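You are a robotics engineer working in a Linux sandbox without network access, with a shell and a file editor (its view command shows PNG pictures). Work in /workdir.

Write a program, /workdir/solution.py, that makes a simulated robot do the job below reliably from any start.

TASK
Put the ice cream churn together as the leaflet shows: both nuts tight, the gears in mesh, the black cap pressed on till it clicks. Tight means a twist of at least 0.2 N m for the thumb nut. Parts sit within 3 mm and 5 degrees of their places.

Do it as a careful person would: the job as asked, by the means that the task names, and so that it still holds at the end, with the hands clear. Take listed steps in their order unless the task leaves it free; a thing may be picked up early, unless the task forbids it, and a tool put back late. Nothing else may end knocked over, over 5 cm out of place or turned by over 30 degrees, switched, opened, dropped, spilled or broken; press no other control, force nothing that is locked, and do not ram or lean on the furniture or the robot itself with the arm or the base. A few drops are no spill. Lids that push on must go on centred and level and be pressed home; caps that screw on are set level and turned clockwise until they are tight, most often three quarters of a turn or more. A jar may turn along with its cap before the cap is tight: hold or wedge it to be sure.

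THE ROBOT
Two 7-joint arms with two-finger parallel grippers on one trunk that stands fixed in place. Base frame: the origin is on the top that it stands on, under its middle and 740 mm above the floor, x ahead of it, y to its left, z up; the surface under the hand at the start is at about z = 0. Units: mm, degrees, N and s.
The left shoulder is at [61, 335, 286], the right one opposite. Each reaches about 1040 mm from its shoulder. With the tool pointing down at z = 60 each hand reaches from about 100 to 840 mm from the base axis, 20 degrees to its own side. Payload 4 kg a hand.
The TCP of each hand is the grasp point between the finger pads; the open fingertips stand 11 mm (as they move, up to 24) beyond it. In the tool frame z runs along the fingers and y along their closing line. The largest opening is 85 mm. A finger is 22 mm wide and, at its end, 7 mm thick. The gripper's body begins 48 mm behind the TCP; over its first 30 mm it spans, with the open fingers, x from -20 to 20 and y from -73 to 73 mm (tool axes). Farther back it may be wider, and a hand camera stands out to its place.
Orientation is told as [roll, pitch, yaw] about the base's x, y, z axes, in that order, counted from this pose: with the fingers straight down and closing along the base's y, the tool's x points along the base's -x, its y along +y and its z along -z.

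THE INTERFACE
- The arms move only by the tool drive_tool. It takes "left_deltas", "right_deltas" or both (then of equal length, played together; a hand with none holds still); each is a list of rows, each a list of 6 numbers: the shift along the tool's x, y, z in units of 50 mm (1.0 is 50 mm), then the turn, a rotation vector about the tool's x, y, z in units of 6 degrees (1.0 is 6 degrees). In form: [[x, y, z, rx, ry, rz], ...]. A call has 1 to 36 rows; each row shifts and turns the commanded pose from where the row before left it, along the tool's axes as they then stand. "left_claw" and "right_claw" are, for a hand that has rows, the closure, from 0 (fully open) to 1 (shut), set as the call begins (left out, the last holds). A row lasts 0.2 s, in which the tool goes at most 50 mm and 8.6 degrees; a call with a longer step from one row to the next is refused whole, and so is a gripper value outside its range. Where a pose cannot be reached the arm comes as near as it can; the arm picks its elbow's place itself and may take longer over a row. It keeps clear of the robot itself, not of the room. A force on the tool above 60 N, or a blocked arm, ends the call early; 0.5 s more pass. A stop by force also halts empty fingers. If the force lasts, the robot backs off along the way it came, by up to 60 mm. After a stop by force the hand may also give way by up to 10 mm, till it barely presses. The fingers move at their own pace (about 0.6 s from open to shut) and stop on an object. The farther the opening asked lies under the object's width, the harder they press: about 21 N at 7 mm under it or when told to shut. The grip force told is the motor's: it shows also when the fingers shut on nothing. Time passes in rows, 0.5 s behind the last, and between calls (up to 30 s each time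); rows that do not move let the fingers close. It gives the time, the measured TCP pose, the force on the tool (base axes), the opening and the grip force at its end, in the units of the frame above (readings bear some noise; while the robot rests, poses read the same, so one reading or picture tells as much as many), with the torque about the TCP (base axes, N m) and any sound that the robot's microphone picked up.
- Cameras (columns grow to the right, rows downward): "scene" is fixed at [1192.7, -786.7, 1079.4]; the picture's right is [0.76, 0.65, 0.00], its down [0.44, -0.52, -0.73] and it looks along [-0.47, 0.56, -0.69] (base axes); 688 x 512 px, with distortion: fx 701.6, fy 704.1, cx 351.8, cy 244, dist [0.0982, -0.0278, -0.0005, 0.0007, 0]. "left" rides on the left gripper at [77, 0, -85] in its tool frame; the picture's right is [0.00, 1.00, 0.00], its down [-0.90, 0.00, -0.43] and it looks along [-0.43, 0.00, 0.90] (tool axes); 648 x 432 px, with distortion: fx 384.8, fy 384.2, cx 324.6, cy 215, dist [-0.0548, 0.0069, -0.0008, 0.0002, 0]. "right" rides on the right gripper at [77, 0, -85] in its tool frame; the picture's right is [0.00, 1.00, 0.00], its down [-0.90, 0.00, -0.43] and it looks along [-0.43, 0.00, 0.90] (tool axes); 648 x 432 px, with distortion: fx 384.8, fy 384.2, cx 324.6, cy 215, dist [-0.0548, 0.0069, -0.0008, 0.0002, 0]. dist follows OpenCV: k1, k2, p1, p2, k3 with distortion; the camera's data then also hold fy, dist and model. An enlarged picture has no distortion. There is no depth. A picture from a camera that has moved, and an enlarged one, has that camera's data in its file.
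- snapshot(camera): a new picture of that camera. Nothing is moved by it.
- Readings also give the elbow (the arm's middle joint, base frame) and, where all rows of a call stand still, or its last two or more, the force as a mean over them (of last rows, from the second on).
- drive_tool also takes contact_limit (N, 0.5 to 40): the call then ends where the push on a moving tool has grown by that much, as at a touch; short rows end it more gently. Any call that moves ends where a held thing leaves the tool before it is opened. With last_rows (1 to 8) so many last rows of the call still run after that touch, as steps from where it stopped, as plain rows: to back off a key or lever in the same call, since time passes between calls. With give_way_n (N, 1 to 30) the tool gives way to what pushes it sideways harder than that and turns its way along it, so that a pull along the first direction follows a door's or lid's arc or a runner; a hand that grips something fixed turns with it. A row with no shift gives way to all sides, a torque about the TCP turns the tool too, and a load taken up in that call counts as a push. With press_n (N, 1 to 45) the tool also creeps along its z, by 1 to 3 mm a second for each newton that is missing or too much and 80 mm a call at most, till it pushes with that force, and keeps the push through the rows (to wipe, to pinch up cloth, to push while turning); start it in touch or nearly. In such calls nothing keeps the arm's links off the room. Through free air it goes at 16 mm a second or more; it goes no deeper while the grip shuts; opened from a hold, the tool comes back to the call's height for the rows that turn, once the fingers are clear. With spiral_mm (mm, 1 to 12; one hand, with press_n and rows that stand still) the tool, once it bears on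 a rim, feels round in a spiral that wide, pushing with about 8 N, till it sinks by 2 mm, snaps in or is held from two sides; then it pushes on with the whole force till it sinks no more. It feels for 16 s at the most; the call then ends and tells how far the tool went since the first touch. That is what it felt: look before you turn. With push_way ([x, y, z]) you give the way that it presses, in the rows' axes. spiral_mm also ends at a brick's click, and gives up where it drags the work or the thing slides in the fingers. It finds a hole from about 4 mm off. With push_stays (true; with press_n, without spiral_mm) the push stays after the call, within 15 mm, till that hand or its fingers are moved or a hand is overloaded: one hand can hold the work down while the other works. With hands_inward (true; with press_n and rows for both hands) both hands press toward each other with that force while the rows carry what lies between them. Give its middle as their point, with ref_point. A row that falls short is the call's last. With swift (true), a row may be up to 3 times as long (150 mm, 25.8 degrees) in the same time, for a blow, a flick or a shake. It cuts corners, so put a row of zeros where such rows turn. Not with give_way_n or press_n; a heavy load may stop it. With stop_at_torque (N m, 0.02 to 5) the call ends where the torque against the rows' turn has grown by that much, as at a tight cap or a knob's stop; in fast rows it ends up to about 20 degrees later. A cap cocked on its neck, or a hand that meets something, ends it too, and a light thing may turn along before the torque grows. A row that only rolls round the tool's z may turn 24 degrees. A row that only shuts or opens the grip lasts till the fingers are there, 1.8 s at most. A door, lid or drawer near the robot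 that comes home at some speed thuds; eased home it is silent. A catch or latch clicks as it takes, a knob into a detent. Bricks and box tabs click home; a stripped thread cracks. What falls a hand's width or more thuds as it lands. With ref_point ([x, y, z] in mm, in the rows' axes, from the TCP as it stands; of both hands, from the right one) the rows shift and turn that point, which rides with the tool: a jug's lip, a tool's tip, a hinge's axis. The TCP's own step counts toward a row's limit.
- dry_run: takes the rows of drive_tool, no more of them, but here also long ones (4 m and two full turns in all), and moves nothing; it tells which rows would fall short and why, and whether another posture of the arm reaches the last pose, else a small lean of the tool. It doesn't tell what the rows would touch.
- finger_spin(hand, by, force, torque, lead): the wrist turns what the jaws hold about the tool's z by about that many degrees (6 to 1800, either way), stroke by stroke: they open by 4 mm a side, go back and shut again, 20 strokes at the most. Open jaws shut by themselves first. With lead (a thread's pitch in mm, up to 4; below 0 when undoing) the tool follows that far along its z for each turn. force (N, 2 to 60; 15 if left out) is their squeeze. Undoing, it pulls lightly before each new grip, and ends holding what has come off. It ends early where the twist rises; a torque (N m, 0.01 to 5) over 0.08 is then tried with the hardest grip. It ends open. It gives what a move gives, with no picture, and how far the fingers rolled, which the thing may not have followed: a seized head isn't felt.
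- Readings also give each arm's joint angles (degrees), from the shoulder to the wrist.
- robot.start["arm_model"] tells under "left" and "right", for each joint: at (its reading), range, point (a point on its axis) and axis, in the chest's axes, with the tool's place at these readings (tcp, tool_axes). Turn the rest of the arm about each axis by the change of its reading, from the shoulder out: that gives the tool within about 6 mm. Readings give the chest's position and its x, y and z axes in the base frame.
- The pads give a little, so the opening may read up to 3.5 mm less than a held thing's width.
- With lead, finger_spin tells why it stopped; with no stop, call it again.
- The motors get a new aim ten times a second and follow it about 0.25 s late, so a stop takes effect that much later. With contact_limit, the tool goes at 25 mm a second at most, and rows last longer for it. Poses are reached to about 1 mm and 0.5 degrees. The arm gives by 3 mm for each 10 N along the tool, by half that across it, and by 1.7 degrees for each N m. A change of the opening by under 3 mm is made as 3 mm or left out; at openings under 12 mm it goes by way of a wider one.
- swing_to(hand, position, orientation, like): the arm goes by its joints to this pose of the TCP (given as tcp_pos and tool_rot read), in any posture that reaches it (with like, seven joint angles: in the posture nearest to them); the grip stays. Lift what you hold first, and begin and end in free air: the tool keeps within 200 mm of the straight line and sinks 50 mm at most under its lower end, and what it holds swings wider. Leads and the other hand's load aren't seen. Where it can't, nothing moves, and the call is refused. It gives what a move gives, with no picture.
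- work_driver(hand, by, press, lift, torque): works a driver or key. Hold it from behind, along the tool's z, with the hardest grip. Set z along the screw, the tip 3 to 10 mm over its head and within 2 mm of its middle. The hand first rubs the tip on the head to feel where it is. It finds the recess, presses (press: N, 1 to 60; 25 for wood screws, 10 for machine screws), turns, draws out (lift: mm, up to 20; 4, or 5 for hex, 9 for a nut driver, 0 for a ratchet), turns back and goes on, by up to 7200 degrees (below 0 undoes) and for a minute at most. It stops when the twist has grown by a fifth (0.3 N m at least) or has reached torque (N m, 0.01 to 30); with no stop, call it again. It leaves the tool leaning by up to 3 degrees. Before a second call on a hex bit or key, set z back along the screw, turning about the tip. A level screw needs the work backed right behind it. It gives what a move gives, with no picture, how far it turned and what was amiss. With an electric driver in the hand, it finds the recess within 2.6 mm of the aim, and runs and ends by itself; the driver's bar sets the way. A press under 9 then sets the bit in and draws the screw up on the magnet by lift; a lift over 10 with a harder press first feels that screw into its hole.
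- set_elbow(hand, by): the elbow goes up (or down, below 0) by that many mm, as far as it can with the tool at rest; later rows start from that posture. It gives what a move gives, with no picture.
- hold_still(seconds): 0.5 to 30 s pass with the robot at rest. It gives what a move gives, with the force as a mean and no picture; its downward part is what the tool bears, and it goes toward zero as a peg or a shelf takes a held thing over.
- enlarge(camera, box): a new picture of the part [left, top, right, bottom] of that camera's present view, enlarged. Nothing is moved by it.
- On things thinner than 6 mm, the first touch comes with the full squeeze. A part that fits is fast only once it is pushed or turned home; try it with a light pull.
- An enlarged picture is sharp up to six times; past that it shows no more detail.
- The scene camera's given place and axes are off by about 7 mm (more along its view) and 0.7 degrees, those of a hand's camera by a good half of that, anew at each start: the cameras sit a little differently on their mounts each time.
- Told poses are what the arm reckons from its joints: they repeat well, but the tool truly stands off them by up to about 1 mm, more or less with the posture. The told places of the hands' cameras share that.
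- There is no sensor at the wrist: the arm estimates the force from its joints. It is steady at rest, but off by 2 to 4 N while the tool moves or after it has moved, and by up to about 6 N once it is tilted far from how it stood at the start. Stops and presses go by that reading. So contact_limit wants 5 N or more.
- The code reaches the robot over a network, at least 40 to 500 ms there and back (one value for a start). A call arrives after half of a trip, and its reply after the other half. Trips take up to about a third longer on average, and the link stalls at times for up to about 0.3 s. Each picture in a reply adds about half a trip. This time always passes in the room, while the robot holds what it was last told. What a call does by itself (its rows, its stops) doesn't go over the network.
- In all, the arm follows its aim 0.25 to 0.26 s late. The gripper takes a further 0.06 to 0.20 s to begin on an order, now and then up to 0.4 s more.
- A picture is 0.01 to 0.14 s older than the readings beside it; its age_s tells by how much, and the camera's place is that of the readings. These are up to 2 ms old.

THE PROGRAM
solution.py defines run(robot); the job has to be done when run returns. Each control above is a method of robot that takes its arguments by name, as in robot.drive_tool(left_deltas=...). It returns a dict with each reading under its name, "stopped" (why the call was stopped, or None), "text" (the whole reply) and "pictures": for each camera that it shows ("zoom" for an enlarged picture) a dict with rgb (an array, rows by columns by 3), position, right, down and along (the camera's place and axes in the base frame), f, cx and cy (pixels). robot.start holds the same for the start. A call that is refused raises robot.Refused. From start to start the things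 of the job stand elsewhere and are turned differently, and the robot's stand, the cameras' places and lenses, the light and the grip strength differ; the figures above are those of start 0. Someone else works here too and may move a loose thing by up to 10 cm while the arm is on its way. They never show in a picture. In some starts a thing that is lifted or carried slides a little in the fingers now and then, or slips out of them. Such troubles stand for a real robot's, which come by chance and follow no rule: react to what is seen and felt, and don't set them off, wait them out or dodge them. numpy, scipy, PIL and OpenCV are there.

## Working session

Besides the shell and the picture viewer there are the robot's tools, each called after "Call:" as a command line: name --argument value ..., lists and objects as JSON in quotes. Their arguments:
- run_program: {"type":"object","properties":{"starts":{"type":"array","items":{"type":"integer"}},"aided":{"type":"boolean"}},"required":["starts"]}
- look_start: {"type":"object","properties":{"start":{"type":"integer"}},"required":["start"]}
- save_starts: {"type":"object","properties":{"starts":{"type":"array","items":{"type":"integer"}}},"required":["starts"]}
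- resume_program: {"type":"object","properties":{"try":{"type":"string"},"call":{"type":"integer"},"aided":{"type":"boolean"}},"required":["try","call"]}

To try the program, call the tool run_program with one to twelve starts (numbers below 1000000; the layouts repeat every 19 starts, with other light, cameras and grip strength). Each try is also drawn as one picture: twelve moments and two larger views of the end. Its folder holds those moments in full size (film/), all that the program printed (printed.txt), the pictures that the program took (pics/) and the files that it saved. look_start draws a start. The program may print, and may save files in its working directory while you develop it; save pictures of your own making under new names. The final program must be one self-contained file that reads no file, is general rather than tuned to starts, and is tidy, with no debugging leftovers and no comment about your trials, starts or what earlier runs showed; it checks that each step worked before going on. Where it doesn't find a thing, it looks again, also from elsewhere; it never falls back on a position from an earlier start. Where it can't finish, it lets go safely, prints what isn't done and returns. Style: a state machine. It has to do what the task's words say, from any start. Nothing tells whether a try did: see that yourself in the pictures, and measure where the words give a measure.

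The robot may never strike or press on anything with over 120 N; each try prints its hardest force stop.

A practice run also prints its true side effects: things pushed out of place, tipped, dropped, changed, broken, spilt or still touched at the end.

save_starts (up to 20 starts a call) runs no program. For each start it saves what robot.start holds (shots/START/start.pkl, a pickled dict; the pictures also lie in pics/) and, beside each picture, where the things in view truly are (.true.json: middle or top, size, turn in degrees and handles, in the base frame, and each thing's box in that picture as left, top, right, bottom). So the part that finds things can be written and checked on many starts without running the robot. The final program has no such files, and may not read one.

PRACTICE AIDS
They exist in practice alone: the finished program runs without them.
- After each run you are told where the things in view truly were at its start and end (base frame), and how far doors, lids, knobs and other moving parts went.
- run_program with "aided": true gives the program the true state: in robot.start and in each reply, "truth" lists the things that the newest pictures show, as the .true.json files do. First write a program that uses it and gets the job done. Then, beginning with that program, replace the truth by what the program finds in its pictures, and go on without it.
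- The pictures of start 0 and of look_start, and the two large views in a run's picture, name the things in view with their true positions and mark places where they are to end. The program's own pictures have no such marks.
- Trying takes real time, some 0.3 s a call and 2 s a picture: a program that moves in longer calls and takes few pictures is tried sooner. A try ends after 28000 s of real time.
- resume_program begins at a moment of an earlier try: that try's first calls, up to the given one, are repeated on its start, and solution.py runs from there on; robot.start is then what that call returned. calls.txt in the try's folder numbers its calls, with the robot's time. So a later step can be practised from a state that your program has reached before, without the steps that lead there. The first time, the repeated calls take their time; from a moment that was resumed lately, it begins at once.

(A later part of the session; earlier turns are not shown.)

```bash
cd /workdir/dev; cat src/a_geometry.py src/b_parts.py
```

```text
"""Assembles the ice cream churn as its leaflet shows. Units: mm, degrees, N."""
import collections
import functools
import itertools
import math

import cv2
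import numpy as np
from scipy.spatial import cKDTree
from scipy.spatial.transform import Rotation

# ---------------------------------------------------------------- geometry

X, Y, Z = np.eye(3)


def unit(v):
    v = np.asarray(v, float)
    return v / max(np.linalg.norm(v), 1e-12)


def turn(axis, degrees):
    return cv2.Rodrigues(unit(axis) * np.radians(degrees))[0]


def turn_vector(rotation):
    """The rotation vector of a rotation matrix, in degrees."""
    return Rotation.from_matrix(rotation).as_rotvec(degrees=True)


def angle_between(a, b):
    return float(np.degrees(np.arccos(np.clip(unit(a) @ unit(b), -1, 1))))


def turn_onto(a, b):
    """The smallest rotation that takes direction a to direction b."""
    axis = np.cross(a, b)
    if np.linalg.norm(axis) < 1e-9:
        axis = np.cross(a, X if abs(unit(a)[0]) < 0.9 else Y)
    return turn(axis, angle_between(a, b))


def pose(position=(0, 0, 0), rotation=np.eye(3)):
    result = np.eye(4)
    result[:3, :3] = rotation
    result[:3, 3] = position
    return result


def upright(position, yaw=0.0):
    return pose(position, turn(Z, yaw))


def inverse(frame):
    return pose(-frame[:3, :3].T @ frame[:3, 3], frame[:3, :3].T)


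def transform(frame, points):
    return np.asarray(points, float) @ frame[:3, :3].T + frame[:3, 3]


def shifted(frame, offset):
    """The frame moved by an offset given in base axes."""
    return pose(frame[:3, 3] + offset, frame[:3, :3])


def spun(frame, degrees):
    """The frame turned about its own z axis."""
    return frame @ upright((0, 0, 0), degrees)


def yaw_of(frame):
    return float(np.degrees(np.arctan2(frame[1, 0], frame[0, 0])))


def tilt_of(frame):
    return angle_between(frame[:3, 2], Z)


def wrap(degrees, period=360.0):
    return (degrees + period / 2) % period - period / 2


def heading(degrees):
    return np.array([np.cos(np.radians(degrees)), np.sin(np.radians(degrees)), 0.0])


def gap(a, b):
    return float(np.linalg.norm(a[:3, 3] - b[:3, 3]))


def level_gap(a, b):
    return float(np.linalg.norm(a[:2, 3] - b[:2, 3]))


def twist_between(a, b):
    return float(np.linalg.norm(turn_vector(a[:3, :3].T @ b[:3, :3])))


def blend(a, b, share):
    """The pose that lies this share of the straight way from a to b."""
    vector = turn_vector(a[:3, :3].T @ b[:3, :3]) * share
    return pose(a[:3, 3] + (b[:3, 3] - a[:3, 3]) * share, a[:3, :3] @ turn(vector, np.linalg.norm(vector)))


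def circle(radius, count, phase=0.0, centre=(0, 0)):
    angles = np.radians(phase) + np.arange(count) * 2 * np.pi / count
    return np.column_stack([np.cos(angles), np.sin(angles)]) * radius + centre


def thinned(points, pitch):
    return points[np.unique(np.floor(points / pitch), axis=0, return_index=True)[1]]


def grid(*spans):
    """Offsets on a grid; each span is (half width, pitch)."""
    return np.array(list(itertools.product(*(np.arange(-int(half / pitch), int(half / pitch) + 1) * pitch
                                             for half, pitch in spans))), float)


class Shape:
    """A rigid thing as a mesh. It gives the edges that a camera sees and a cloud of surface points."""

    def __init__(self, spacing):
        self.spacing = spacing
        self.vertices, self.faces, self.lines = [], [], []

    def solid(self, vertices, faces, crease=25.0, drawn=True):
        """Adds faces that run anticlockwise seen from outside. Edges bent more than crease show as lines."""
        vertices = np.asarray(vertices, float)
        first = len(self.vertices)
        self.vertices += list(vertices)
        open_sides = {}
        for face in faces:
            corners = vertices[face]
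            normal = unit(np.cross(corners - corners[0], np.roll(corners, -1, 0) - corners[0]).sum(0))
            self.faces += [(first + face[0], first + a, first + b) for a, b in zip(face[1:], face[2:])]
            for a, b in zip(face, face[1:] + face[:1]):
                other = open_sides.pop((b, a), None)
                if other is None:
                    open_sides[a, b] = normal
                elif drawn and other @ normal < 0.99999:
                    self.lines.append((first + a, first + b, normal, other, angle_between(normal, other) > crease))
        return self

    def lathe(self, profile, count=48, centre=(0, 0), **options):
        """A body of revolution; the (radius, z) profile runs outward along the bottom, then up."""
        vertices, rings = [], []
        for radius, z in profile:
            points = circle(radius, count if radius else 1, 0, centre)
            rings.append([len(vertices) + i % len(points) for i in range(count)])
            vertices += [(x, y, z) for x, y in points]
        faces = [list(dict.fromkeys([low[i - 1], low[i], high[i], high[i - 1]]))
                 for low, high in zip(rings, rings[1:]) for i in range(count)]
        return self.solid(vertices, faces, **options)

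    def prism(self, outline, bottom, top, strip=False, frame=np.eye(4), **options):
        """An upright prism. Its ends are fans round the middle, or strips for a bent outline."""
        count = len(outline)
        middle = np.mean(outline, 0)
        vertices = [(x, y, z) for z in (bottom, top) for x, y in [*outline, middle]]
        up = count + 1
        faces = [[i, (i + 1) % count, up + (i + 1) % count, up + i] for i in range(count)]
        if strip:
            ends = [[i, i + 1, count - 2 - i, count - 1 - i] for i in range(count // 2 - 1)]
        else:
            ends = [[i, (i + 1) % count, count] for i in range(count)]
        faces += [end[::-1] for end in ends] + [[up + i for i in end] for end in ends]
        return self.solid(transform(frame, vertices), faces, **options)

    def box(self, low, high, **options):
        outline = [(low[0], low[1]), (high[0], low[1]), (high[0], high[1]), (low[0], high[1])]
        return self.prism(outline, low[2], high[2], **options)

    def mark(self, points, normal, closed=True):
        """A line on a face, such as the rim of a hole."""
        first, count = len(self.vertices), len(points)
        self.vertices += list(np.asarray(points, float))
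        normal = unit(normal)
        self.lines += [(first + i, first + (i + 1) % count, normal, normal, True) for i in range(count - 1 + closed)]
        return self

    def hole(self, outline, z, facing=1):
        return self.mark([(x, y, z) for x, y in outline], Z * facing)

    def done(self):
        self.vertices = np.array(self.vertices)
        self.triangles = self.vertices[np.array(self.faces)]
        following = np.roll(self.triangles, -1, 1)
        self.moments, self.spans = np.cross(self.triangles, following), self.triangles - following
        self.areas = np.linalg.norm(self.moments.sum(1), axis=1) / 2
        self.normals = self.moments.sum(1) / (2 * self.areas[:, None] + 1e-12)
        self.levels = (self.normals * self.triangles[:, 0]).sum(1)
        ends = np.array([line[:2] for line in self.lines])
        lengths = np.linalg.norm(self.vertices[ends[:, 1]] - self.vertices[ends[:, 0]], axis=1)
        counts = np.maximum(1, np.round(lengths / self.spacing)).astype(int)
        index = np.repeat(np.arange(len(ends)), counts)
        self.ends = ends[index]
        self.shares = np.concatenate([(np.arange(n) + 0.5) / n for n in counts])[:, None]
        start, end = self.vertices[self.ends[:, 0]], self.vertices[self.ends[:, 1]]
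        self.points = start + (end - start) * self.shares
        self.steps = (end - start) / counts[index, None]
        self.sides = np.array([line[2:4] for line in self.lines])[index].transpose(1, 0, 2).copy()
        self.side_levels = (self.sides * self.points).sum(2)
        self.creased = np.array([line[4] for line in self.lines])[index]
        self.middle = (self.vertices.min(0) + self.vertices.max(0)) / 2
        self.radius = float(np.linalg.norm(self.vertices - self.middle, axis=1).max())
        self.cloud = np.vstack([self.points[self.creased], self._surface_points(2 * self.spacing)])
        self.sparse = thinned(self.cloud, max(self.radius / 8, 3.0))
        return self

    def _surface_points(self, pitch):
        random = np.random.default_rng(0)
        index = random.choice(len(self.areas), int(4 * self.areas.sum() / pitch ** 2), p=self.areas / self.areas.sum())
        weights = random.dirichlet(np.ones(3), len(index))
        return thinned(np.vstack([self.vertices, np.einsum("nk,nkj->nj", weights, self.triangles[index])]), pitch)

    def contour(self, eye):
        """Indices of the edge points that face an eye given in the shape's own frame."""
        one, other = self.sides @ eye > self.side_levels
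        return np.flatnonzero(np.where(self.creased, one | other, one != other))

    def hides(self, eye, rays, lengths, aim, cone):
        """Which rays from an eye meet the shape within their lengths. They all lie within cone (radians)
        of the aim; everything is given in the shape's own frame."""
        depths = self.levels - self.normals @ eye
        faces = np.flatnonzero(depths < 0)
        skew = np.array([(0, eye[2], -eye[1]), (-eye[2], 0, eye[0]), (eye[1], -eye[0], 0)])
        walls = self.moments[faces] + (self.spans[faces].reshape(-1, 3) @ skew).reshape(-1, 3, 3)
        beside = walls @ aim > cone * np.sqrt(np.einsum("ijk,ijk->ij", walls, walls))
        near = ~(beside[:, 0] | beside[:, 1] | beside[:, 2])
        faces, walls, rays = faces[near], walls[near].astype(np.float32), rays.T.astype(np.float32)
        reached = self.normals[faces].astype(np.float32) @ (rays * lengths.astype(np.float32))
        covered = reached < (depths[faces, None] - 0.03).astype(np.float32)
        for side in range(3):
            covered &= walls[:, side] @ rays <= 0
        return covered.any(0)


# ---------------------------------------------------------------- the gripper and the kit

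DOWN = np.diag([-1.0, 1.0, -1.0])
CAMERA_MOUNT = pose((77, 0, -84.7), turn(Y, -25.5) @ turn(Z, 90))
FULL_OPENING = 85.2
BOARD_TOP = 11.0
BOARD_MIDDLE, BOARD_HALF = np.array([0.0, -30.0]), np.array([400.0, 150.0])
STUD_X, PIN_Y = 88.0, 42.3
PADDLE_HOLDER, PADDLE_LENGTH = (265, 55), 164.6
LEAFLET_FACE = pose((0, -96, 2), turn(X, -30))


def fingertip(opening):
    """How far the fingertips stand beyond the TCP; the linkage moves them out as it shuts."""
    return np.sqrt(57.5 ** 2 - (opening / 2 - 5.7) ** 2) - 33.0


@functools.lru_cache(maxsize=256)
def gripper_boxes(opening):
    """The half of the hand on the tool's +y side as boxes: their frames and half sizes, the finger first."""
    half, tip = opening / 2, fingertip(opening)
    knuckle, heel = np.array([half + 7.5, tip - 44.5]), np.array([half + 25.5, tip - 51.0])
    boxes = []
    for low, high in (((-11, half, tip - 37.4), (11, half + 6.7, tip)),
                      ((-8, half + 6, tip - 42), (8, half + 11.8, tip - 7.5))):
        boxes.append((pose(np.add(low, high) / 2), np.subtract(high, low) / 2))
    for start, end, half_width in ((knuckle, heel, 13.5), (knuckle, (13.2, -77.5), 19.0),
                                   (heel, (np.interp(opening, (0, 45, 85), (55.5, 61.5, 62)),
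                                           np.interp(opening, (0, 45, 85), (-63.8, -75, -87.6))), 14.0)):
        along = np.subtract(end, start)
        boxes.append((pose((0, *(start + along / 2)), turn(X, np.degrees(np.arctan2(along[1], along[0])))),
                      np.array([half_width, np.linalg.norm(along) / 2 + 5.5, 6.5])))
    for low, high in (((-15, 0, -100), (15, 40, -49)), ((-54, 0, -125), (94, 17, -83)),
                      ((-38, 0, -150), (38, 38, -100)), ((-48, 0, -360), (48, 48, -150))):
        boxes.append((pose(np.add(low, high) / 2), np.subtract(high, low) / 2))
    return np.array([box[0] for box in boxes]), np.array([box[1] for box in boxes])


@functools.lru_cache(maxsize=256)
def gripper_corners(opening):
    signs = np.array(list(itertools.product((-1, 1), repeat=3)))
    corners = np.vstack([transform(frame, signs * half) for frame, half in zip(*gripper_boxes(opening))])
    return np.vstack([corners, corners * (1, -1, 1)])


def gripper_gap(points, opening, most=30.0):
    """The least distance from the hand to points given in the tool frame; below 0 inside it."""
    points = np.column_stack([points[:, 0], np.abs(points[:, 1]), points[:, 2]])
    points = points[(np.abs(points[:, 0] - 20) < 74 + most) & (points[:, 1] < 75 + most) & (points[:, 2] < 25 + most)]
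    least = most
    for frame, half in zip(*gripper_boxes(round(opening))):
        outside = np.abs((points - frame[:3, 3]) @ frame[:3, :3]) - half
        outside = outside[np.maximum(np.maximum(outside[:, 0], outside[:, 1]), outside[:, 2]) < least]
        if len(outside):
            distances = np.linalg.norm(np.maximum(outside, 0), axis=1) + np.minimum(outside.max(1), 0)
            least = min(least, float(distances.min()))
    return least


@functools.lru_cache(maxsize=64)
def finger_shape(opening):
    """Both fingers, roughly: what they hide from the hand's camera."""
    shape = Shape(6.0)
    frames, halves = gripper_boxes(opening)
    for side, (frame, half) in itertools.product((0, 180), zip(frames[:5], halves[:5] + 0.4)):
        shape.box(-half, half, frame=upright((0, 0, 0), side) @ frame)
    return shape.done()


def pad_shape(opening):
    """Both finger pads, exactly: the mark by which a hand's camera is calibrated."""
    shape, tip = Shape(1.0), fingertip(opening)
    corner = circle(4.8, 24, 0, (6.12, tip - 4.8))[:7]
    outline = [(-10.92, tip - 37.33), (10.92, tip - 37.33), *corner, *corner[::-1] * (-1, 1)]
    for side in (1, -1):
        shape.prism(outline, opening / 2, opening / 2 + 6.64, frame=pose((0, 0, 0), turn(Z, 90 + 90 * side) @ turn(X, 90)))
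        seam = side * (opening / 2 + 1.57)
        shape.mark([(10.92, seam, tip - 37.33), (10.92, seam, tip - 4.8)], X, closed=False)
    return shape.done()


def toothed(count, flank):
    """A gear's outline with a tooth on its x axis; flank lists (radius, half thickness) from root to tip."""
    tooth = np.array([(r, -half) for r, half in flank] + flank[::-1])
    return np.vstack([tooth @ turn(Z, 360 * k / count)[:2, :2].T for k in range(count)])


def pail_shape():
    shape = Shape(2.5).lathe([(0, 0), (85, 0), (85, 105), (78.8, 105), (76.7, 103), (76.7, 10), (46.9, 10),
                              (46.9, 25.8), (44.6, 25.8), (42.6, 24.1), (42.6, 10), (0, 10)], crease=15)
    for yaw in (0, 90, 180, 270):
        shape.box((46.2, -2.9, 10), (76.7, 2.9, 84.5), frame=upright((0, 0, 0), yaw))
    for side in (1, -1):
        shape.box((78.9, -11.8, 60), (98, 11.8, 149.8), frame=upright((0, 0, 0), 90 - 90 * side))
        shape.lathe([(0, 149.8), (3, 149.8), (3, 166.8), (2, 168), (0, 168)], 16, (side * STUD_X, 0))
    return shape.done()


def board_shape():
    """The board under the pail, with the bridge's rests and the paddle's holder, in the pail's frame."""
    shape = Shape(4.0).box((*(BOARD_MIDDLE - BOARD_HALF), -BOARD_TOP), (*(BOARD_MIDDLE + BOARD_HALF), 0))
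    for y in (-75, 15):
        shape.box((133, y - 5, 0), (177, y + 5, 10), drawn=False)
    shape.lathe([(0, 0), (9, 0), (9, 22), (0, 22)], 16, PADDLE_HOLDER).done()
    rim = np.any(np.abs(shape.cloud[:, :2] - BOARD_MIDDLE) > BOARD_HALF - 0.1, axis=1)
    shape.cloud = shape.cloud[(shape.cloud[:, 2] > 1) | rim]
    return shape


def leaflet_shape():
    shape = Shape(6.0).box((-210, 0, 0), (210, 2, 304), frame=LEAFLET_FACE)
    for x in (-130, 130):
        shape.prism([(-90, 2), (90, 2), (30, 208)], x - 1, x + 1, frame=pose((0, 0, 0), turn(Z, 90) @ turn(X, 90)), drawn=False)
    return shape.box((-210, -94, 0), (210, 96, 2)).done()


def canister_shape():
    return Shape(2.0).lathe([(0, 0), (42, 0), (42, 115), (38.8, 115), (38.8, 5), (11.2, 5), (11.2, 16.5),
                             (7.4, 16.5), (4.3, 13), (4.3, 5), (0, 5)]).done()


def block_shape():
    """A freezer block; its origin lies under the knob and its x axis points away from the canister."""
    outer = [74.8 * heading(angle)[:2] for angle in np.linspace(-41.3, 41.3, 13)]
    inner = [49.1 * heading(angle)[:2] for angle in np.linspace(39.1, -39.1, 13)]
    shape = Shape(2.0).prism(np.array(outer + inner) - (62, 0), 0, 83, strip=True)
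    return shape.lathe([(0, 83), (8.8, 83), (8.8, 103), (7.2, 105), (0, 105)], 24).done()


def paddle_shape():
    shape = Shape(1.2).lathe([(0, 0), (2.5, 0), (4, 2), (4, 144.8), (0, 144.8)], 16)
    shape.prism(circle(2.8 * 2 ** 0.5, 4, 45), 144.8, PADDLE_LENGTH)
    for yaw in (0, 180):
        shape.box((30.5, -2.3, 25), (36.5, 2.3, 95), frame=upright((0, 0, 0), yaw))
        for z in (25, 54.5, 84):
            shape.box((4, -2.3, z), (30.5, 2.3, z + 11), frame=upright((0, 0, 0), yaw))
    return shape.done()


def lid_shape():
    shape = Shape(1.5).lathe([(0, 0), (36, 0), (38, 7), (44, 7), (44, 11), (13, 11), (13, 27), (0, 27)])
    return shape.hole(circle(4.65, 24), 27).done()


def bridge_shape():
    shape = Shape(1.5).box((-102, -14, 0), (102, 14, 10)).box((-13, 14, 0), (13, 56, 10))
    for x, radius in ((-STUD_X, 3.55), (0, 4.8), (STUD_X, 3.55)):
        shape.hole(circle(radius, 20, 0, (x, 0)), 10).hole(circle(radius, 20, 0, (x, 0)), 0, -1)
    return shape.lathe([(0, 10), (4, 10), (4, 28.2), (2.3, 30), (0, 30)], 20, (0, PIN_Y)).done()


def nut_shape():
    shape = Shape(0.8).prism(circle(13, 12), 5, 15, crease=40).hole(circle(3.3, 12), 15)
    return shape.lathe([(0, 0), (7, 0), (7, 5), (0, 5)], 24).hole(circle(4.4, 24), 0, -1).done()


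def gear_shape():
    shape = Shape(0.8).prism(toothed(12, [(9.2, 1.53), (12, 1.23), (14, 0.53)]), 0, 9)
    shape.lathe([(0, 9), (8, 9), (8, 20.5), (7.5, 21), (0, 21)], 24, crease=50)
    return shape.hole(circle(3 * 2 ** 0.5, 4, 45), 21).hole(circle(3 * 2 ** 0.5, 4, 45), 0, -1).done()


def crank_shape():
    shape = Shape(1.5).prism(toothed(30, [(27.3, 1.56), (30, 1.29), (32, 0.55)]), 0, 9)
    shape.hole(circle(4.2, 24), 9).hole(circle(4.2, 24), 0, -1)
    return shape.lathe([(0, 9), (6, 9), (6, 36.8), (4, 40), (0, 40)], 20, (20, 0)).done()


def cap_shape():
    shape = Shape(0.6).lathe([(0, 0), (7.5, 0), (7.5, 14), (4, 17), (0, 17)], 32)
    return shape.hole(circle(4.2, 24), 0, -1).done()


class Pinch:
    """A stretch of a part, from z = low to high, that is this wide along each of the closing yaws."""

    def __init__(self, width, low, high, yaws, centre=(0, 0), radius=0.0, cost=0.0):
        self.width, self.low, self.high, self.cost = width, low, high, cost
        self.frames = np.array([upright((*centre, 0), yaw - 90) @ upright((0, radius, (low + high) / 2), flip)
                                for yaw in yaws for flip in ((0, 180) if radius else (0,))])

    def grips(self):
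        """The tool's poses in the part's frame, and for each: width, slant from the part's axis,
        how far the pads sit to the side, and a cost that grows as the pads cover less of the stretch."""
        length = self.high - self.low
        stretch, tools, notes = np.linspace(-length, length, 25) / 2, [], []
        for slant in range(-165, 181, 15):
            rotation = turn(Y, slant) @ DOWN
            for reach, side in itertools.product((-2, 0, 2, 4, 6, 9, 12), (-8, -5, -2.5, 0, 2.5, 5, 8)):
                depth, across = reach - stretch * rotation[2, 2], np.abs(stretch * rotation[2, 0] - side)
                cover = np.count_nonzero((depth > 0.4) & (across < 10.6) & (across - depth < 8.3)) / 25 * length
                if cover >= 3.5:
                    cost = 4 * max(1 - cover / min(length, 16), 0) + 0.12 * abs(side) + 0.15 * max(4 - reach, 0)
                    tools.append(pose(rotation @ (side, 0, reach - fingertip(self.width)), rotation))
                    notes.append((self.width, abs(slant), abs(side), self.cost + cost))
        return (self.frames[:, None] @ np.array(tools)).reshape(-1, 4, 4), np.tile(notes, (len(self.frames), 1))


def lies(tilts, spins=(0,), step=20):
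    """Rotations that tip a part's axis by each tilt toward every side, for each spin about that axis."""
    rotations = []
    for tilt in tilts:
        sides = max(round(360 * np.sin(np.radians(tilt)) / step), 1)
        rotations += [turn(heading(side), tilt) @ turn(Z, spin) for side in np.arange(sides) * 360 / sides for spin in spins]
    return rotations


def spins_of(angles):
    return [upright((0, 0, 0), angle) for angle in angles]


def fallen(spins):
    """Rotations that lay a part on its side, with each spin about its axis, pointing every way."""
    return [turn(Z, yaw) @ turn(X, 90) @ turn(Z, spin) for yaw in range(0, 360, 15) for spin in spins]


class Kind:
    """What a part is, how it may lie and be held, and where it goes. Heights count from the pail's foot."""

    def __init__(self, name, shape, tint, spot, usual, unusual=(), period=360, pinches=(), seat=0, entry=0,
                 slant=30, rests=(0,), push=8.0, wiggle=0.0, slack=2.0, play=lies((0,)), plain=0.42, twins=()):
        self.name, self.shape, self.tint, self.pinches = name, shape, tint, pinches
        self.spot = spot  # the height and the radius of the patch that has its colour
        self.usual, self.unusual = usual, unusual  # the ways in which it may lie
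        self.period = period  # the turn about its axis after which it looks the same; 0 if round
        self.seat, self.entry = seat, entry  # its foot when home, and when it first meets what takes it
        self.slant = slant  # how far the tool may lean from its axis while it is put in
        self.rests = rests  # tilts at which it may be set down to be taken anew
        self.push, self.wiggle = push, wiggle  # the force that seats it, and a turn to try where it catches
        self.slack = slack  # how far over its seat it may rest before it is pressed or screwed home
        self.hover = entry - seat + 15  # how far over its seat it is carried
        self.play = play  # turns about its foot that it may have taken on its seat
        self.plain = plain  # the share of its edges that a picture must bear out there
        self.twins = twins  # poses, in its own frame, in which it looks nearly the same

    def grips(self):
        tools, notes = zip(*(pinch.grips() for pinch in self.pinches))
        return np.concatenate(tools), *np.concatenate(notes).T

    def can_pinch(self, grip, width):
        """Whether the fingers of this grip meet nothing else of the part."""
        points = transform(inverse(grip), self.shape.cloud)
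        return all(gripper_gap(points + (0, 0, back), min(width + extra, 85), 2) > 0.4
                   for extra, back in ((3, 0), (9, 0), (9, 15)))


ROUND = range(0, 360, 15)
ANY_TILT = range(0, 181, 20)
CANISTER = Kind("canister", canister_shape(), "dark", (105, 24), lies((0, 12), step=10), fallen((0,)), 0,
                [Pinch(5, 91, 115, range(0, 360, 20), radius=39.6)], seat=10, entry=105)
BLOCK = Kind("freezer block", block_shape(), "blue", (55, 22), lies((0,), ROUND), fallen((0, 90, 180, 270)), 360,
             [Pinch(17.6, 84, 103, (90, 270), (-4, 0)), Pinch(17.6, 84, 103, ROUND, cost=3.0)],
             seat=10, entry=125, slant=45, wiggle=1.5)
PADDLE = Kind("paddle", paddle_shape(), "cream", (65, 20), lies((0,), range(0, 180, 15)), fallen((0,)), 180,
              [Pinch(5.6, 145, 165, (0, 180)), Pinch(5.6, 145, 165, (90, 270), cost=2.5),
               Pinch(8, 122, 144, range(0, 360, 30), cost=3.0)], seat=15, entry=125, slant=60,
              play=lies((0, 1.5, 3), step=2), plain=0.3)
LID = Kind("lid", lid_shape(), "white", (10, 35), lies((0, 12), step=10), lies((150, 180)), 0,
           [Pinch(26, 11, 27, ROUND)], seat=118, entry=180, push=15.0, slack=4.0)
BRIDGE = Kind("bridge", bridge_shape(), "red", (15, 28), lies((0,), range(0, 360, 6)), fallen((90, 180, 270)), 360,
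              [Pinch(70, 0, 10, (90, 270), (0, 21)), *(Pinch(28, 0, 10, (90, 270), (x, 0), cost=1.5) for x in (-30, 30))],
              seat=150, entry=180, play=lies((0,), (0, -4, 4)))
NUT = Kind("thumb nut", nut_shape(), "brass", (9, 11), lies(ANY_TILT), (), 30,
           [Pinch(25.1, 5, 15, range(15, 360, 30))], seat=160, entry=168, slant=0, rests=(0, 90, 100), slack=7.0,
           play=lies((0,), (0, 10, 20)), twins=spins_of((10, 20)))
GEAR = Kind("small gear", gear_shape(), "brass", (9, 11), lies(ANY_TILT, (0, 15)), (), 90,
            [Pinch(16, 9, 21, ROUND), Pinch(27.3, 0, 9, range(15, 360, 30), cost=1.0)],
            seat=160, entry=180, slant=15, rests=(0, 15, 30, 115), wiggle=6.0, twins=spins_of((30, 60)))
CRANK = Kind("crank gear", crank_shape(), "grey", (6, 26), lies((0, 16), range(0, 360, 20)),
             lies((140,), range(0, 360, 30)), 360,
             [Pinch(63.8, 0, 9, range(6, 360, 12)), Pinch(12, 17, 37, ROUND, (20, 0), cost=1.5)],
             seat=160, entry=180, slant=15, wiggle=2.0, twins=spins_of(range(12, 360, 12)))
CAP = Kind("black cap", cap_shape(), "black", (8, 7), lies((0, 20, 45, 70, 90, 110, 135, 160, 180)), (), 0,
           [Pinch(15, 0, 14, ROUND)], seat=170, entry=180, slant=0, rests=(0, 90), push=25.0, slack=8.5,
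           twins=[pose((0, 0, z), turn(X, 180)) for z in (14, 17)])
LEAFLET_ORDER = [CANISTER, BLOCK, BLOCK, BLOCK, BLOCK, PADDLE, LID, BRIDGE, NUT, NUT, GEAR, CRANK, CAP]
PAIL = Kind("pail", pail_shape(), "green", (65, 70), lies((0,), range(0, 180, 8)), (), 180,
            twins=spins_of((-8, -4, 4, 8)))
BOARD = Kind("board", board_shape(), None, None, ())
LEAFLET = Kind("leaflet", leaflet_shape(), "paper", None, ())


class Thing:
    """One thing in the room; its frame is None while its place is unknown."""

    def __init__(self, kind, frame=None):
        self.kind, self.shape, self.frame = kind, kind.shape, frame
        self.home = False

    def middle(self):
        return transform(self.frame, self.shape.middle)
```

```bash
cd /workdir/dev; cat src/c_vision.py
```

```text
# ---------------------------------------------------------------- pictures and edge fitting


class Camera:
    """An ideal camera at a pose, with the things known to stand in its way as (shape, frame) pairs."""

    def __init__(self, frame, focal=385.0, centre=(324, 216), size=(648, 432), blockers=()):
        self.focal, self.centre, self.size = float(focal), np.array(centre, float), np.array(size)
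        self.blockers = list(blockers)
        self.place(frame)

    def place(self, frame):
        self.frame, self.from_base, self.eye = frame, inverse(frame), frame[:3, 3]

    def pixels(self, camera_points):
        return camera_points[..., :2] / np.maximum(camera_points[..., 2:], 1.0) * self.focal + self.centre

    def project(self, points):
        return self.pixels(transform(self.from_base, points))

    def inside(self, pixels, margin=2):
        return np.all((pixels >= margin) & (pixels <= self.size - 1 - margin), axis=-1)

    def at_height(self, pixels, z):
        """Where the rays through these pixels meet the level z."""
        flat = (np.asarray(pixels, float) - self.centre) / self.focal
        rays = np.concatenate([flat, np.ones(flat.shape[:-1] + (1,))], -1) @ self.frame[:3, :3].T
        return self.eye + rays * ((z - self.eye[2]) / np.minimum(rays[..., 2:], -1e-3))

    def blocked(self, points, others=()):
        """Which points are hidden by the blockers or by other (shape, frame) pairs."""
        result = np.zeros(len(points), bool)
        if not len(points):
            return result
        lengths = np.linalg.norm(points - self.eye, axis=1)
        rays = (points - self.eye) / lengths[:, None]
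        aim = unit(rays.mean(0))
        cone = math.acos(min((rays @ aim).min(), 1))
        for shape, frame in [*others, *self.blockers]:
            axes = frame[:3, :3]
            eye, way = (self.eye - frame[:3, 3]) @ axes, aim @ axes
            to_middle = shape.middle - eye
            distance = math.sqrt(to_middle @ to_middle)
            if distance < shape.radius or (math.acos(min(way @ to_middle / distance, 1))
                                           < cone + math.asin(shape.radius / distance)):
                result |= shape.hides(eye, rays @ axes, lengths - 0.4, way, cone)
        return result

    def edges(self, shape, frame, most=900):
        """The shape's edge points that this view shows: their indices, and how many points each stands for."""
        placed = self.from_base @ frame
        index = shape.contour(inverse(placed)[:3, 3])
        points = transform(placed, shape.points[index])
        index = index[(points[:, 2] > 20) & self.inside(self.pixels(points), 3)]
        stride = max(len(index) / most, 1)
        index = index[(np.arange(int(len(index) / stride)) * stride).astype(int)]
        return index[~self.blocked(transform(frame, shape.points[index]), [(shape, frame)])], stride

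    def trace(self, shape, frame, index, stride):
        """For edge points: their place in the camera's frame, pixel, normal and length in the picture."""
        placed = self.from_base @ frame
        points = transform(placed, shape.points[index])
        pixels = self.pixels(points)
        along = self.pixels(points + shape.steps[index] @ placed[:3, :3].T) - pixels
        lengths = np.linalg.norm(along, axis=1) + 1e-9
        return points, pixels, along[:, ::-1] * (1, -1) / lengths[:, None], lengths * stride


class View(Camera):
    """An undistorted picture; correction is the camera's true pose in the frame of its told pose."""

    def __init__(self, picture, correction, opening):
        axes = Rotation.from_matrix(np.column_stack([picture["right"], picture["down"], picture["along"]]))
        self.told, self.rgb = pose(picture["position"], axes.as_matrix()), picture["rgb"]
        size = self.rgb.shape[1::-1]
        self.tool = self.told @ inverse(CAMERA_MOUNT)
        self.fingers = finger_shape(round(opening)), self.tool
        super().__init__(self.told @ correction, picture["f"], (picture["cx"], picture["cy"]), size, [self.fingers])
        if picture.get("dist") is not None:
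            lens = np.array([[self.focal, 0, self.centre[0]], [0, picture["fy"], self.centre[1]], [0, 0, 1]])
            ideal = lens.copy()
            ideal[1, 1] = self.focal
            maps = cv2.initUndistortRectifyMap(lens, np.array(picture["dist"], float), None, ideal, size, cv2.CV_32FC1)
            self.rgb = cv2.remap(self.rgb, *maps, cv2.INTER_CUBIC, borderMode=cv2.BORDER_REPLICATE)
        tone = cv2.GaussianBlur((self.rgb.astype(np.float32) / 255 + 0.02) ** 0.8 * 255, (0, 0), 0.9)
        self.slopes = [cv2.Sobel(tone, cv2.CV_32F, dx, 1 - dx, scale=1 / 8) for dx in (1, 0)]
        self.grain = float(np.percentile(np.linalg.norm(self.slopes[0], axis=2)[::4, ::4], 35))
        self.neutral = np.array([95.0, 101.0, 97.0])
        self._maps, self._tints, self._silhouettes = {}, {}, {}

    def silhouette(self, shape, frame):
        key = id(shape), frame.tobytes()
        if key not in self._silhouettes:
            mask = np.zeros(self.rgb.shape[:2], np.uint8)
            triangles = transform(self.from_base @ frame, shape.triangles)
            for corners in self.pixels(triangles[(triangles[..., 2] > 20).all(1)]).round().astype(np.int32):
                cv2.fillConvexPoly(mask, corners, 1)
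            self._silhouettes[key] = cv2.dilate(mask, np.ones((5, 5), np.uint8)) > 0
        return self._silhouettes[key]

    def unblocked(self):
        """The pixels that show none of the blockers."""
        return ~np.any([self.silhouette(*blocker) for blocker in self.blockers], axis=0)

    def balance(self, board):
        """Takes the board's colour for neutral, which evens out the light and the camera's cast."""
        samples = self.rgb[self.silhouette(BOARD.shape, board) & self.unblocked()]
        if len(samples) > 3000:
            self.neutral, self._tints = np.median(samples, 0), {}

    def tint(self, name):
        """The pixels of a named colour, as ones."""
        if not self._tints:
            light = cv2.GaussianBlur(self.rgb.astype(np.float32), (0, 0), 0.8) / self.neutral
            logs, bright = np.log(light + 0.06), light.max(2)
            red, blue = logs[..., 0] - logs[..., 1], logs[..., 2] - logs[..., 1]
            grey = (np.abs(red - 0.11) < 0.06) & (np.abs(blue - 0.02) < 0.075)
            around = cv2.morphologyEx(bright, cv2.MORPH_CLOSE, np.ones((29, 29), np.uint8))
            self._tints = {"green": (red < -0.15) & (blue < 0), "blue": (blue > 0.22) & (red < -0.1),
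                           "red": (red > 0.5) & (blue > -0.4), "brass": (red + blue < -0.17) & (red > 0.05),
                           "cream": (np.abs(red - 0.15) < 0.07) & (blue < -0.14) & (red + blue < -0.02),
                           "white": grey & (bright > 1.5), "grey": grey & (bright > 0.4), "dark": bright < 0.33,
                           "black": (bright < 0.45 * np.minimum(around, 1)) & (np.abs(red + blue) < 0.3) & (red < 0.3),
                           "wood": (red > 0.2) & (blue < -0.2) & (np.abs(red + blue) < 0.12),
                           "paper": (np.abs(red - 0.13) < 0.06) & (np.abs(blue + 0.04) < 0.07) & (bright > 0.8)}
        return self._tints[name].astype(np.float32)

    def brightness(self, points):
        columns, rows = np.clip(self.project(points), 0, self.size - 1).round().astype(int).T
        return float(self.rgb[rows, columns].mean())

    def _saturate(self, slope):
        return slope ** 2 / (slope ** 2 + (1.5 + 2.5 * self.grain) ** 2)

    def nearest_edges(self, pixels, normals, reach):
        """For each pixel, the offset along its normal to the likeliest edge, and that edge's clearness."""
        offsets = np.arange(-int(reach) - 2, int(reach) + 3, dtype=np.float32)
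        probes = (pixels[:, None] + normals[:, None] * offsets[:, None]).astype(np.float32)
        gx, gy = (cv2.remap(slope, probes[..., 0], probes[..., 1], cv2.INTER_LINEAR) for slope in self.slopes)
        nx, ny = normals.T.astype(np.float32)[:, :, None, None]
        across = np.linalg.norm(gx * nx + gy * ny, axis=2)
        along = np.linalg.norm(gx * ny - gy * nx, axis=2)
        before, here, after = across[:, :-2], across[:, 1:-1], across[:, 2:]
        clear = self._saturate(np.maximum(here - 1.5 * along[:, 1:-1], 0)) * ((here >= before) & (here > after))
        best = np.argmax(clear * here ** 0.25 * np.exp(-(offsets[1:-1] / (reach + 0.5)) ** 2), axis=1)
        rows = np.arange(len(best))
        before, here, after = before[rows, best], here[rows, best], after[rows, best]
        fraction = 0.5 * (before - after) / np.minimum(before - 2 * here + after, -1e-6)
        return offsets[1:-1][best] + np.clip(fraction, -0.5, 0.5), clear[rows, best]

    def edge_maps(self, reach):
        """For eight directions of the normal: how clear and near an edge is at each pixel."""
        if reach not in self._maps:
            gx, gy = self.slopes
            kernel = cv2.getStructuringElement(cv2.MORPH_ELLIPSE, (2 * int(reach * 0.6) + 1,) * 2)
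            maps = []
            for angle in np.arange(8) * np.pi / 8:
                nx, ny = float(np.cos(angle)), float(np.sin(angle))
                slope = np.linalg.norm(gx * nx + gy * ny, axis=2) - np.linalg.norm(gx * ny - gy * nx, axis=2)
                clear = cv2.dilate(self._saturate(np.maximum(slope, 0) * 0.7), kernel)
                clear = cv2.GaussianBlur(clear, (0, 0), reach * 0.45)
                maps.append(clear - 0.5 * cv2.blur(clear, (8 * reach + 1,) * 2))
            self._maps[reach] = np.array(maps, np.float16)
        return self._maps[reach]


def nudged(frame, centre, step):
    """The frame after a small shift and a small turn (radians) about a centre."""
    rotation = cv2.Rodrigues(np.asarray(step[3:], float))[0]
    return pose(rotation @ (frame[:3, 3] - centre) + centre + step[:3], rotation @ frame[:3, :3])


def edge_rows(view, shape, frame, edges, reach):
    """Matches edge points to the picture: their places, pixel gradients (base frame), misses and weights."""
    points, pixels, normals, lengths = view.trace(shape, frame, *edges)
    misses, clear = view.nearest_edges(pixels, normals, reach)
    depth = points[:, 2:]
    gradients = np.column_stack([normals, -(normals * points[:, :2] / depth).sum(1)]) * view.focal / depth
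    weights = clear * np.minimum(lengths, 12) / 12
    return transform(view.frame, points), gradients @ view.frame[:3, :3].T, misses, weights


def robust_step(jacobian, misses, weights, stiffness, pull):
    """A Gauss-Newton step that discounts outliers; the prior's stiffness pulls the step toward pull."""
    step = np.zeros(jacobian.shape[1])
    for _ in range(4):
        trust = weights / (1 + (misses - jacobian @ step) ** 2) ** 2
        normal = jacobian.T @ (jacobian * trust[:, None]) + stiffness
        step = np.linalg.solve(normal, jacobian.T @ (trust * misses) + stiffness @ pull)
    return step


def fit_together(sights, frame, reaches, shift=(20, 20, 20), swivel=(20, 20, 20), prior=None, axes=np.eye(3)):
    """Refines the pose that the shapes share on the pictures' edges; sights are (shape, view) pairs.

    The reaches are search distances in mm, coarse to fine. shift (mm) and swivel (degrees) tell how far
    the pose may stray from the prior along and about the given axes."""
    prior, middle = frame if prior is None else prior, sights[0][0].middle
    both = np.kron(np.eye(2), axes)
    stiffness = both @ np.diag(1 / np.concatenate([shift, np.radians(swivel)]) ** 2) @ both.T
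    for reach in reaches:
        visible = [view.edges(shape, frame) for shape, view in sights]
        for _ in range(2):
            centre = transform(frame, middle)
            rows = []
            for (shape, view), edges in zip(sights, visible):
                if len(edges[0]):
                    pixel_reach = np.clip(reach * view.focal / np.linalg.norm(centre - view.eye), 1.5, 45)
                    points, gradients, misses, weights = edge_rows(view, shape, frame, edges, pixel_reach)
                    jacobian = np.hstack([gradients, np.cross(points - centre, gradients)])
                    scale = max(0.35 * pixel_reach, 0.6)
                    rows.append((jacobian / scale, misses / scale, weights))
            if not rows:
                return frame
            pull = np.concatenate([transform(prior, middle) - centre,
                                   np.radians(turn_vector(prior[:3, :3] @ frame[:3, :3].T))])
            frame = nudged(frame, centre, robust_step(*(np.concatenate(part) for part in zip(*rows)), stiffness, pull))
    return frame


def fit(shape, frame, views, reaches, *limits, **options):
    return fit_together([(shape, view) for view in views], frame, reaches, *limits, **options)


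def agreement(shape, frame, views, tolerance=0.25):
    """The share of the shape's visible edges that the pictures confirm, and their length in mm."""
    confirmed = total = 0.0
    for view in views:
        edges = view.edges(shape, frame)
        if len(edges[0]):
            points, pixels, normals, lengths = view.trace(shape, frame, *edges)
            scale = view.focal / np.median(points[:, 2])
            allowed = max(tolerance * scale, 1.0)
            misses, clear = view.nearest_edges(pixels, normals, 1.5 * allowed)
            confirmed += (lengths * clear * np.exp(-0.5 * (misses / allowed) ** 2)).sum() / scale
            total += lengths.sum() / scale
    return confirmed / max(total, 1e-9), confirmed


def scan(shape, frame, views, offsets, reach):
    """How well the edges match for each shift of the pose, and their length; reach (mm) is the miss tolerated."""
    scores, total = np.zeros(len(offsets)), 1e-9
    for view in views:
        edges = view.edges(shape, frame, 260)
        if len(edges[0]) < 8:
            continue
        points, _, normals, lengths = view.trace(shape, frame, *edges)
        scale = view.focal / points[:, 2].mean()
        bins = np.round(np.arctan2(normals[:, 1], normals[:, 0]) * 8 / np.pi).astype(np.int32) % 8
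        maps = view.edge_maps(int(min((2, 3, 4, 6, 9, 13, 19), key=lambda n: abs(n - reach * scale))))
        x, y, z = points.T.astype(np.float32)[:, None] + (offsets @ view.frame[:3, :3]).T.astype(np.float32)[..., None]
        z = np.float32(view.focal) / np.maximum(z, 1)
        columns, rows = (np.clip(flat * z + np.float32(centre + 0.5), 0, int(size) - 1).astype(np.int32)
                         for flat, centre, size in zip((x, y), view.centre, view.size))
        scores += maps[bins, rows, columns].astype(np.float32) @ (lengths / scale).astype(np.float32)
        total += lengths.sum() / scale
    return scores / total, total


def peaks(places, scores, count, apart):
    """The best-scoring places that lie some way apart."""
    chosen, scores = [], np.array(scores, float)
    while len(chosen) < count and np.isfinite(scores).any():
        chosen.append(places[np.argmax(scores)])
        scores[np.linalg.norm(places - chosen[-1], axis=1) < apart] = -np.inf
    return chosen
```

```bash
cd /workdir/dev; cat src/d_finder.py
```

```text
# ---------------------------------------------------------------- finding things in pictures

SMALL = 40.0  # parts of less than this radius need a close look
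TABLE_MIDDLE, TABLE_HALF = np.array([550.0, 0.0]), np.array([450.0, 690.0])


def off_board(board, points):
    """How far points lie beyond the board's edge, seen from above."""
    beyond = np.abs(transform(inverse(board), points)[..., :2] - BOARD_MIDDLE) - BOARD_HALF
    return np.linalg.norm(np.maximum(beyond, 0), axis=-1)


def seeds(kind, views, board, count):
    """Places on the table where the views agree on the kind's colour, the likeliest first."""
    height, radius = kind.spot
    pitch = max(radius / 3, 3.0)
    places = grid((TABLE_HALF[0], pitch), (TABLE_HALF[1], pitch), (0, 1)) + (*TABLE_MIDDLE, height + BOARD_TOP)
    evidence, weight = np.zeros(len(places)), np.zeros(len(places))
    for view in views:
        size = (int(1.7 * radius * view.focal / (1.1 * view.eye[2] - height)) // 2 * 2 + 1,) * 2
        free, pixels = view.unblocked().astype(np.float32), view.project(places)
        seen = view.inside(pixels)
        columns, rows = pixels[seen].round().astype(int).T
        tinted = free * view.tint(kind.tint)
        around = cv2.blur(tinted, (4 * size[0] + 1,) * 2) / (cv2.blur(free, (4 * size[0] + 1,) * 2) + 0.1)
        evidence[seen] += (cv2.blur(tinted, size) * (1 - around))[rows, columns]
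        weight[seen] += cv2.blur(free, size)[rows, columns]
    scores = evidence / (weight + 0.5)
    if board is not None:
        scores *= 0.4 + 0.6 * np.exp(-(off_board(board, places) / 90) ** 2)
    return peaks(places[scores > 0.08], scores[scores > 0.08], count, 2 * radius)


def best_views(views, place, radius, count=3):
    """The views that show the most of a ball round a place."""
    ball = place + grid((radius, radius / 2), (radius, radius / 2), (0, 1)) * 0.8
    shares = [np.mean(view.inside(view.project(ball)) & ~view.blocked(ball)) / np.linalg.norm(view.eye - place)
              for view in views]
    return [views[index] for index in np.argsort(shares)[::-1][:count] if shares[index] > 0.3 * max(shares)]


def bore_darkness(frame, view):
    """How much darker the cap's bore looks than the ring round it, if it faces the camera."""
    if angle_between(-frame[:3, 2], view.eye - frame[:3, 3]) > 70:
        return 0.0
    bore, ring = (view.brightness(transform(frame, np.pad(np.vstack([circle(r, 40) for r in radii]), ((0, 0), (0, 1)))))
                  for radii in ((1, 2, 3), (5.6, 6.2, 6.8)))
    return float(np.clip(0.8 - bore / (ring + 1), -0.4, 0.4))


class Sighting:
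    """A kind at a pose, and how well the views bear it out."""

    def __init__(self, kind, frame, views, tolerance=0.25):
        self.kind, self.frame = kind, frame
        self.match, self.length = agreement(kind.shape, frame, views, tolerance)
        self.merit = self.length * (1 - 0.6 * (1 - self.match) / max(self.match, 0.05))
        if kind is CAP:
            self.merit += 80 * sum(bore_darkness(frame, view) for view in views)


def likeliest(sightings):
    return max(sightings, key=lambda sighting: sighting.merit)


def reach_for(shape, place, views):
    """The coarsest miss, in mm, from which a fit still finds its way."""
    return max(min(shape.radius / 14, 5.0), 2 * np.median([np.linalg.norm(place - view.eye) / view.focal for view in views]))


def recognise(kind, place, views, spread, lies, levels=(0, BOARD_TOP, 21)):
    """The best sighting of a kind that lies in one of the given ways within spread of a place."""
    shape = kind.shape
    views = best_views(views, place, shape.radius) or views[:1]
    reach = reach_for(shape, place, views)
    offsets = np.vstack([grid((spread, reach), (spread, reach), (0, 1)) + (0, 0, level) for level in levels])
    guesses = []
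    for rotation in lies:
        frame = pose((*(place - rotation @ shape.middle)[:2], -(shape.vertices @ rotation[2]).min()), rotation)
        scores, length = scan(shape, frame, views, offsets, reach)
        guesses.append((scores.max() * length ** 0.3, shifted(frame, offsets[scores.argmax()])))
    sightings = []
    for _, frame in sorted(guesses, key=lambda guess: -guess[0])[:3 + len(lies) // 25]:
        frame = fit(shape, frame, views, reach * np.array([1.3, 1, 0.7, 0.5, 0.3]), (10, 10, 4), (8, 8, 10))
        sightings.append(Sighting(kind, frame, views))
    best = likeliest(sightings)
    twins = [fit(shape, best.frame @ twin, views, reach * np.array([1, 0.5, 0.3]), (3, 3, 3), (5, 5, 5)) for twin in kind.twins]
    return likeliest([best, *(Sighting(kind, frame, views) for frame in twins)])


def track(kind, frame, views, shift, swivel, spread=0.0, spins=(0,)):
    """A thing's pose anew, near the one known. shift and swivel tell how far the fit may stray;
    it also starts from the best place within spread, for each of the spins."""
    reach = reach_for(kind.shape, transform(frame, kind.shape.middle), views)
    starts = [frame]
    offsets = grid((spread, reach / 2), (spread, reach / 2), (0, 1))
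    for start in (spun(frame, spin) for spin in spins if spread):
        starts.append(shifted(start, offsets[scan(kind.shape, start, views, offsets, reach)[0].argmax()]))
    reaches = np.geomspace(min(reach * 1.3, 3.0), 0.4, 5)
    return likeliest(Sighting(kind, fit(kind.shape, start, views, reaches, shift, swivel), views, 0.35) for start in starts)


def track_held(kind, hold, view):
    """The pose of a part in the fingers. It can slide along the pads, pivot between them and roll if it is round."""
    shape, axes = kind.shape, view.tool[:3, :3]

    def settled(frame):
        frame = fit(shape, frame, [view], (2, 1.5, 1, 0.7, 0.5, 0.4), (1.5, 0.5, 0.7), (0.7, 2, 3), axes=axes)
        return Sighting(kind, frame, [view], 0.35)

    rolls = (0, -4, 4, -8, 8, -14, 14) if kind in (BLOCK, CRANK) else (0,)
    best = likeliest(settled(spun(view.tool, roll) @ hold) for roll in rolls)
    best = likeliest([best, settled(best.frame)])
    if best.match < 0.5:
        offsets, guesses = grid((10, 1), (0, 1), (14, 1)) @ axes.T, []
        for pivot in range(-40, 41, 4):
            frame = view.tool @ pose((0, 0, 12), turn(Y, pivot)) @ pose((0, 0, -12)) @ hold
            scores = scan(shape, frame, [view], offsets, 1.2)[0]
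            guesses.append((scores.max(), shifted(frame, offsets[scores.argmax()])))
        slid = likeliest(settled(frame) for _, frame in sorted(guesses, key=lambda guess: -guess[0])[:4])
        if slid.match > best.match + 0.08:
            best = slid
    return best


def is_gone(thing, view):
    """Whether a wide view plainly shows that a thing is no longer where it was."""
    outline = view.silhouette(thing.shape, thing.frame)
    visible = outline & view.unblocked()
    if not view.inside(view.project(thing.middle()), 25) or visible.sum() < 0.6 * outline.sum():
        return False
    if thing.shape.radius < SMALL:
        return view.tint("dark" if thing.kind is CAP else thing.kind.tint)[visible].mean() < 0.1 and (
            agreement(thing.shape, thing.frame, [view], 1.5)[0] < 0.4)
    return track(thing.kind, thing.frame, [view], (2, 2, 1), (1, 1, 2), 7).match < 0.3


def find_board(pail, views):
    """The pail looks the same from both sides; the board's edges tell which way round its frame is."""
    return max((pail, spun(pail, 180)), key=lambda frame: agreement(BOARD.shape, frame, views, 2.0)[0])


def find_leaflet(board, views):
    """The leaflet stands behind the board: its place is where its face covers the most paper and no wood."""
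    face = transform(LEAFLET_FACE, grid((205, 20.5), (0, 1), (145, 29)) + (0, 0, 152))
    offsets = (grid((240, 8), (100, 8), (0, 1)) + (0, 290, -BOARD_TOP)) @ board[:3, :3].T + board[:3, 3]
    guesses = []
    for yaw in yaw_of(board) + np.arange(-24, 25, 4):
        places = offsets[:, None] + face @ turn(Z, yaw).T
        scores = np.zeros(len(offsets))
        for view in views:
            pixels = view.project(places)
            columns, rows = np.moveaxis(np.clip(pixels, 0, view.size - 1).astype(int), -1, 0)
            worth = (view.tint("paper") - view.tint("wood")) * view.unblocked()
            scores += (worth[rows, columns] * view.inside(pixels)).sum(1)
        guesses.append((scores.max(), upright(offsets[scores.argmax()], yaw)))
    frame = max(guesses, key=lambda guess: guess[0])[1]
    return fit(LEAFLET.shape, frame, views, (12, 8, 4), (10, 10, 0.1), (0.1, 0.1, 3))
```

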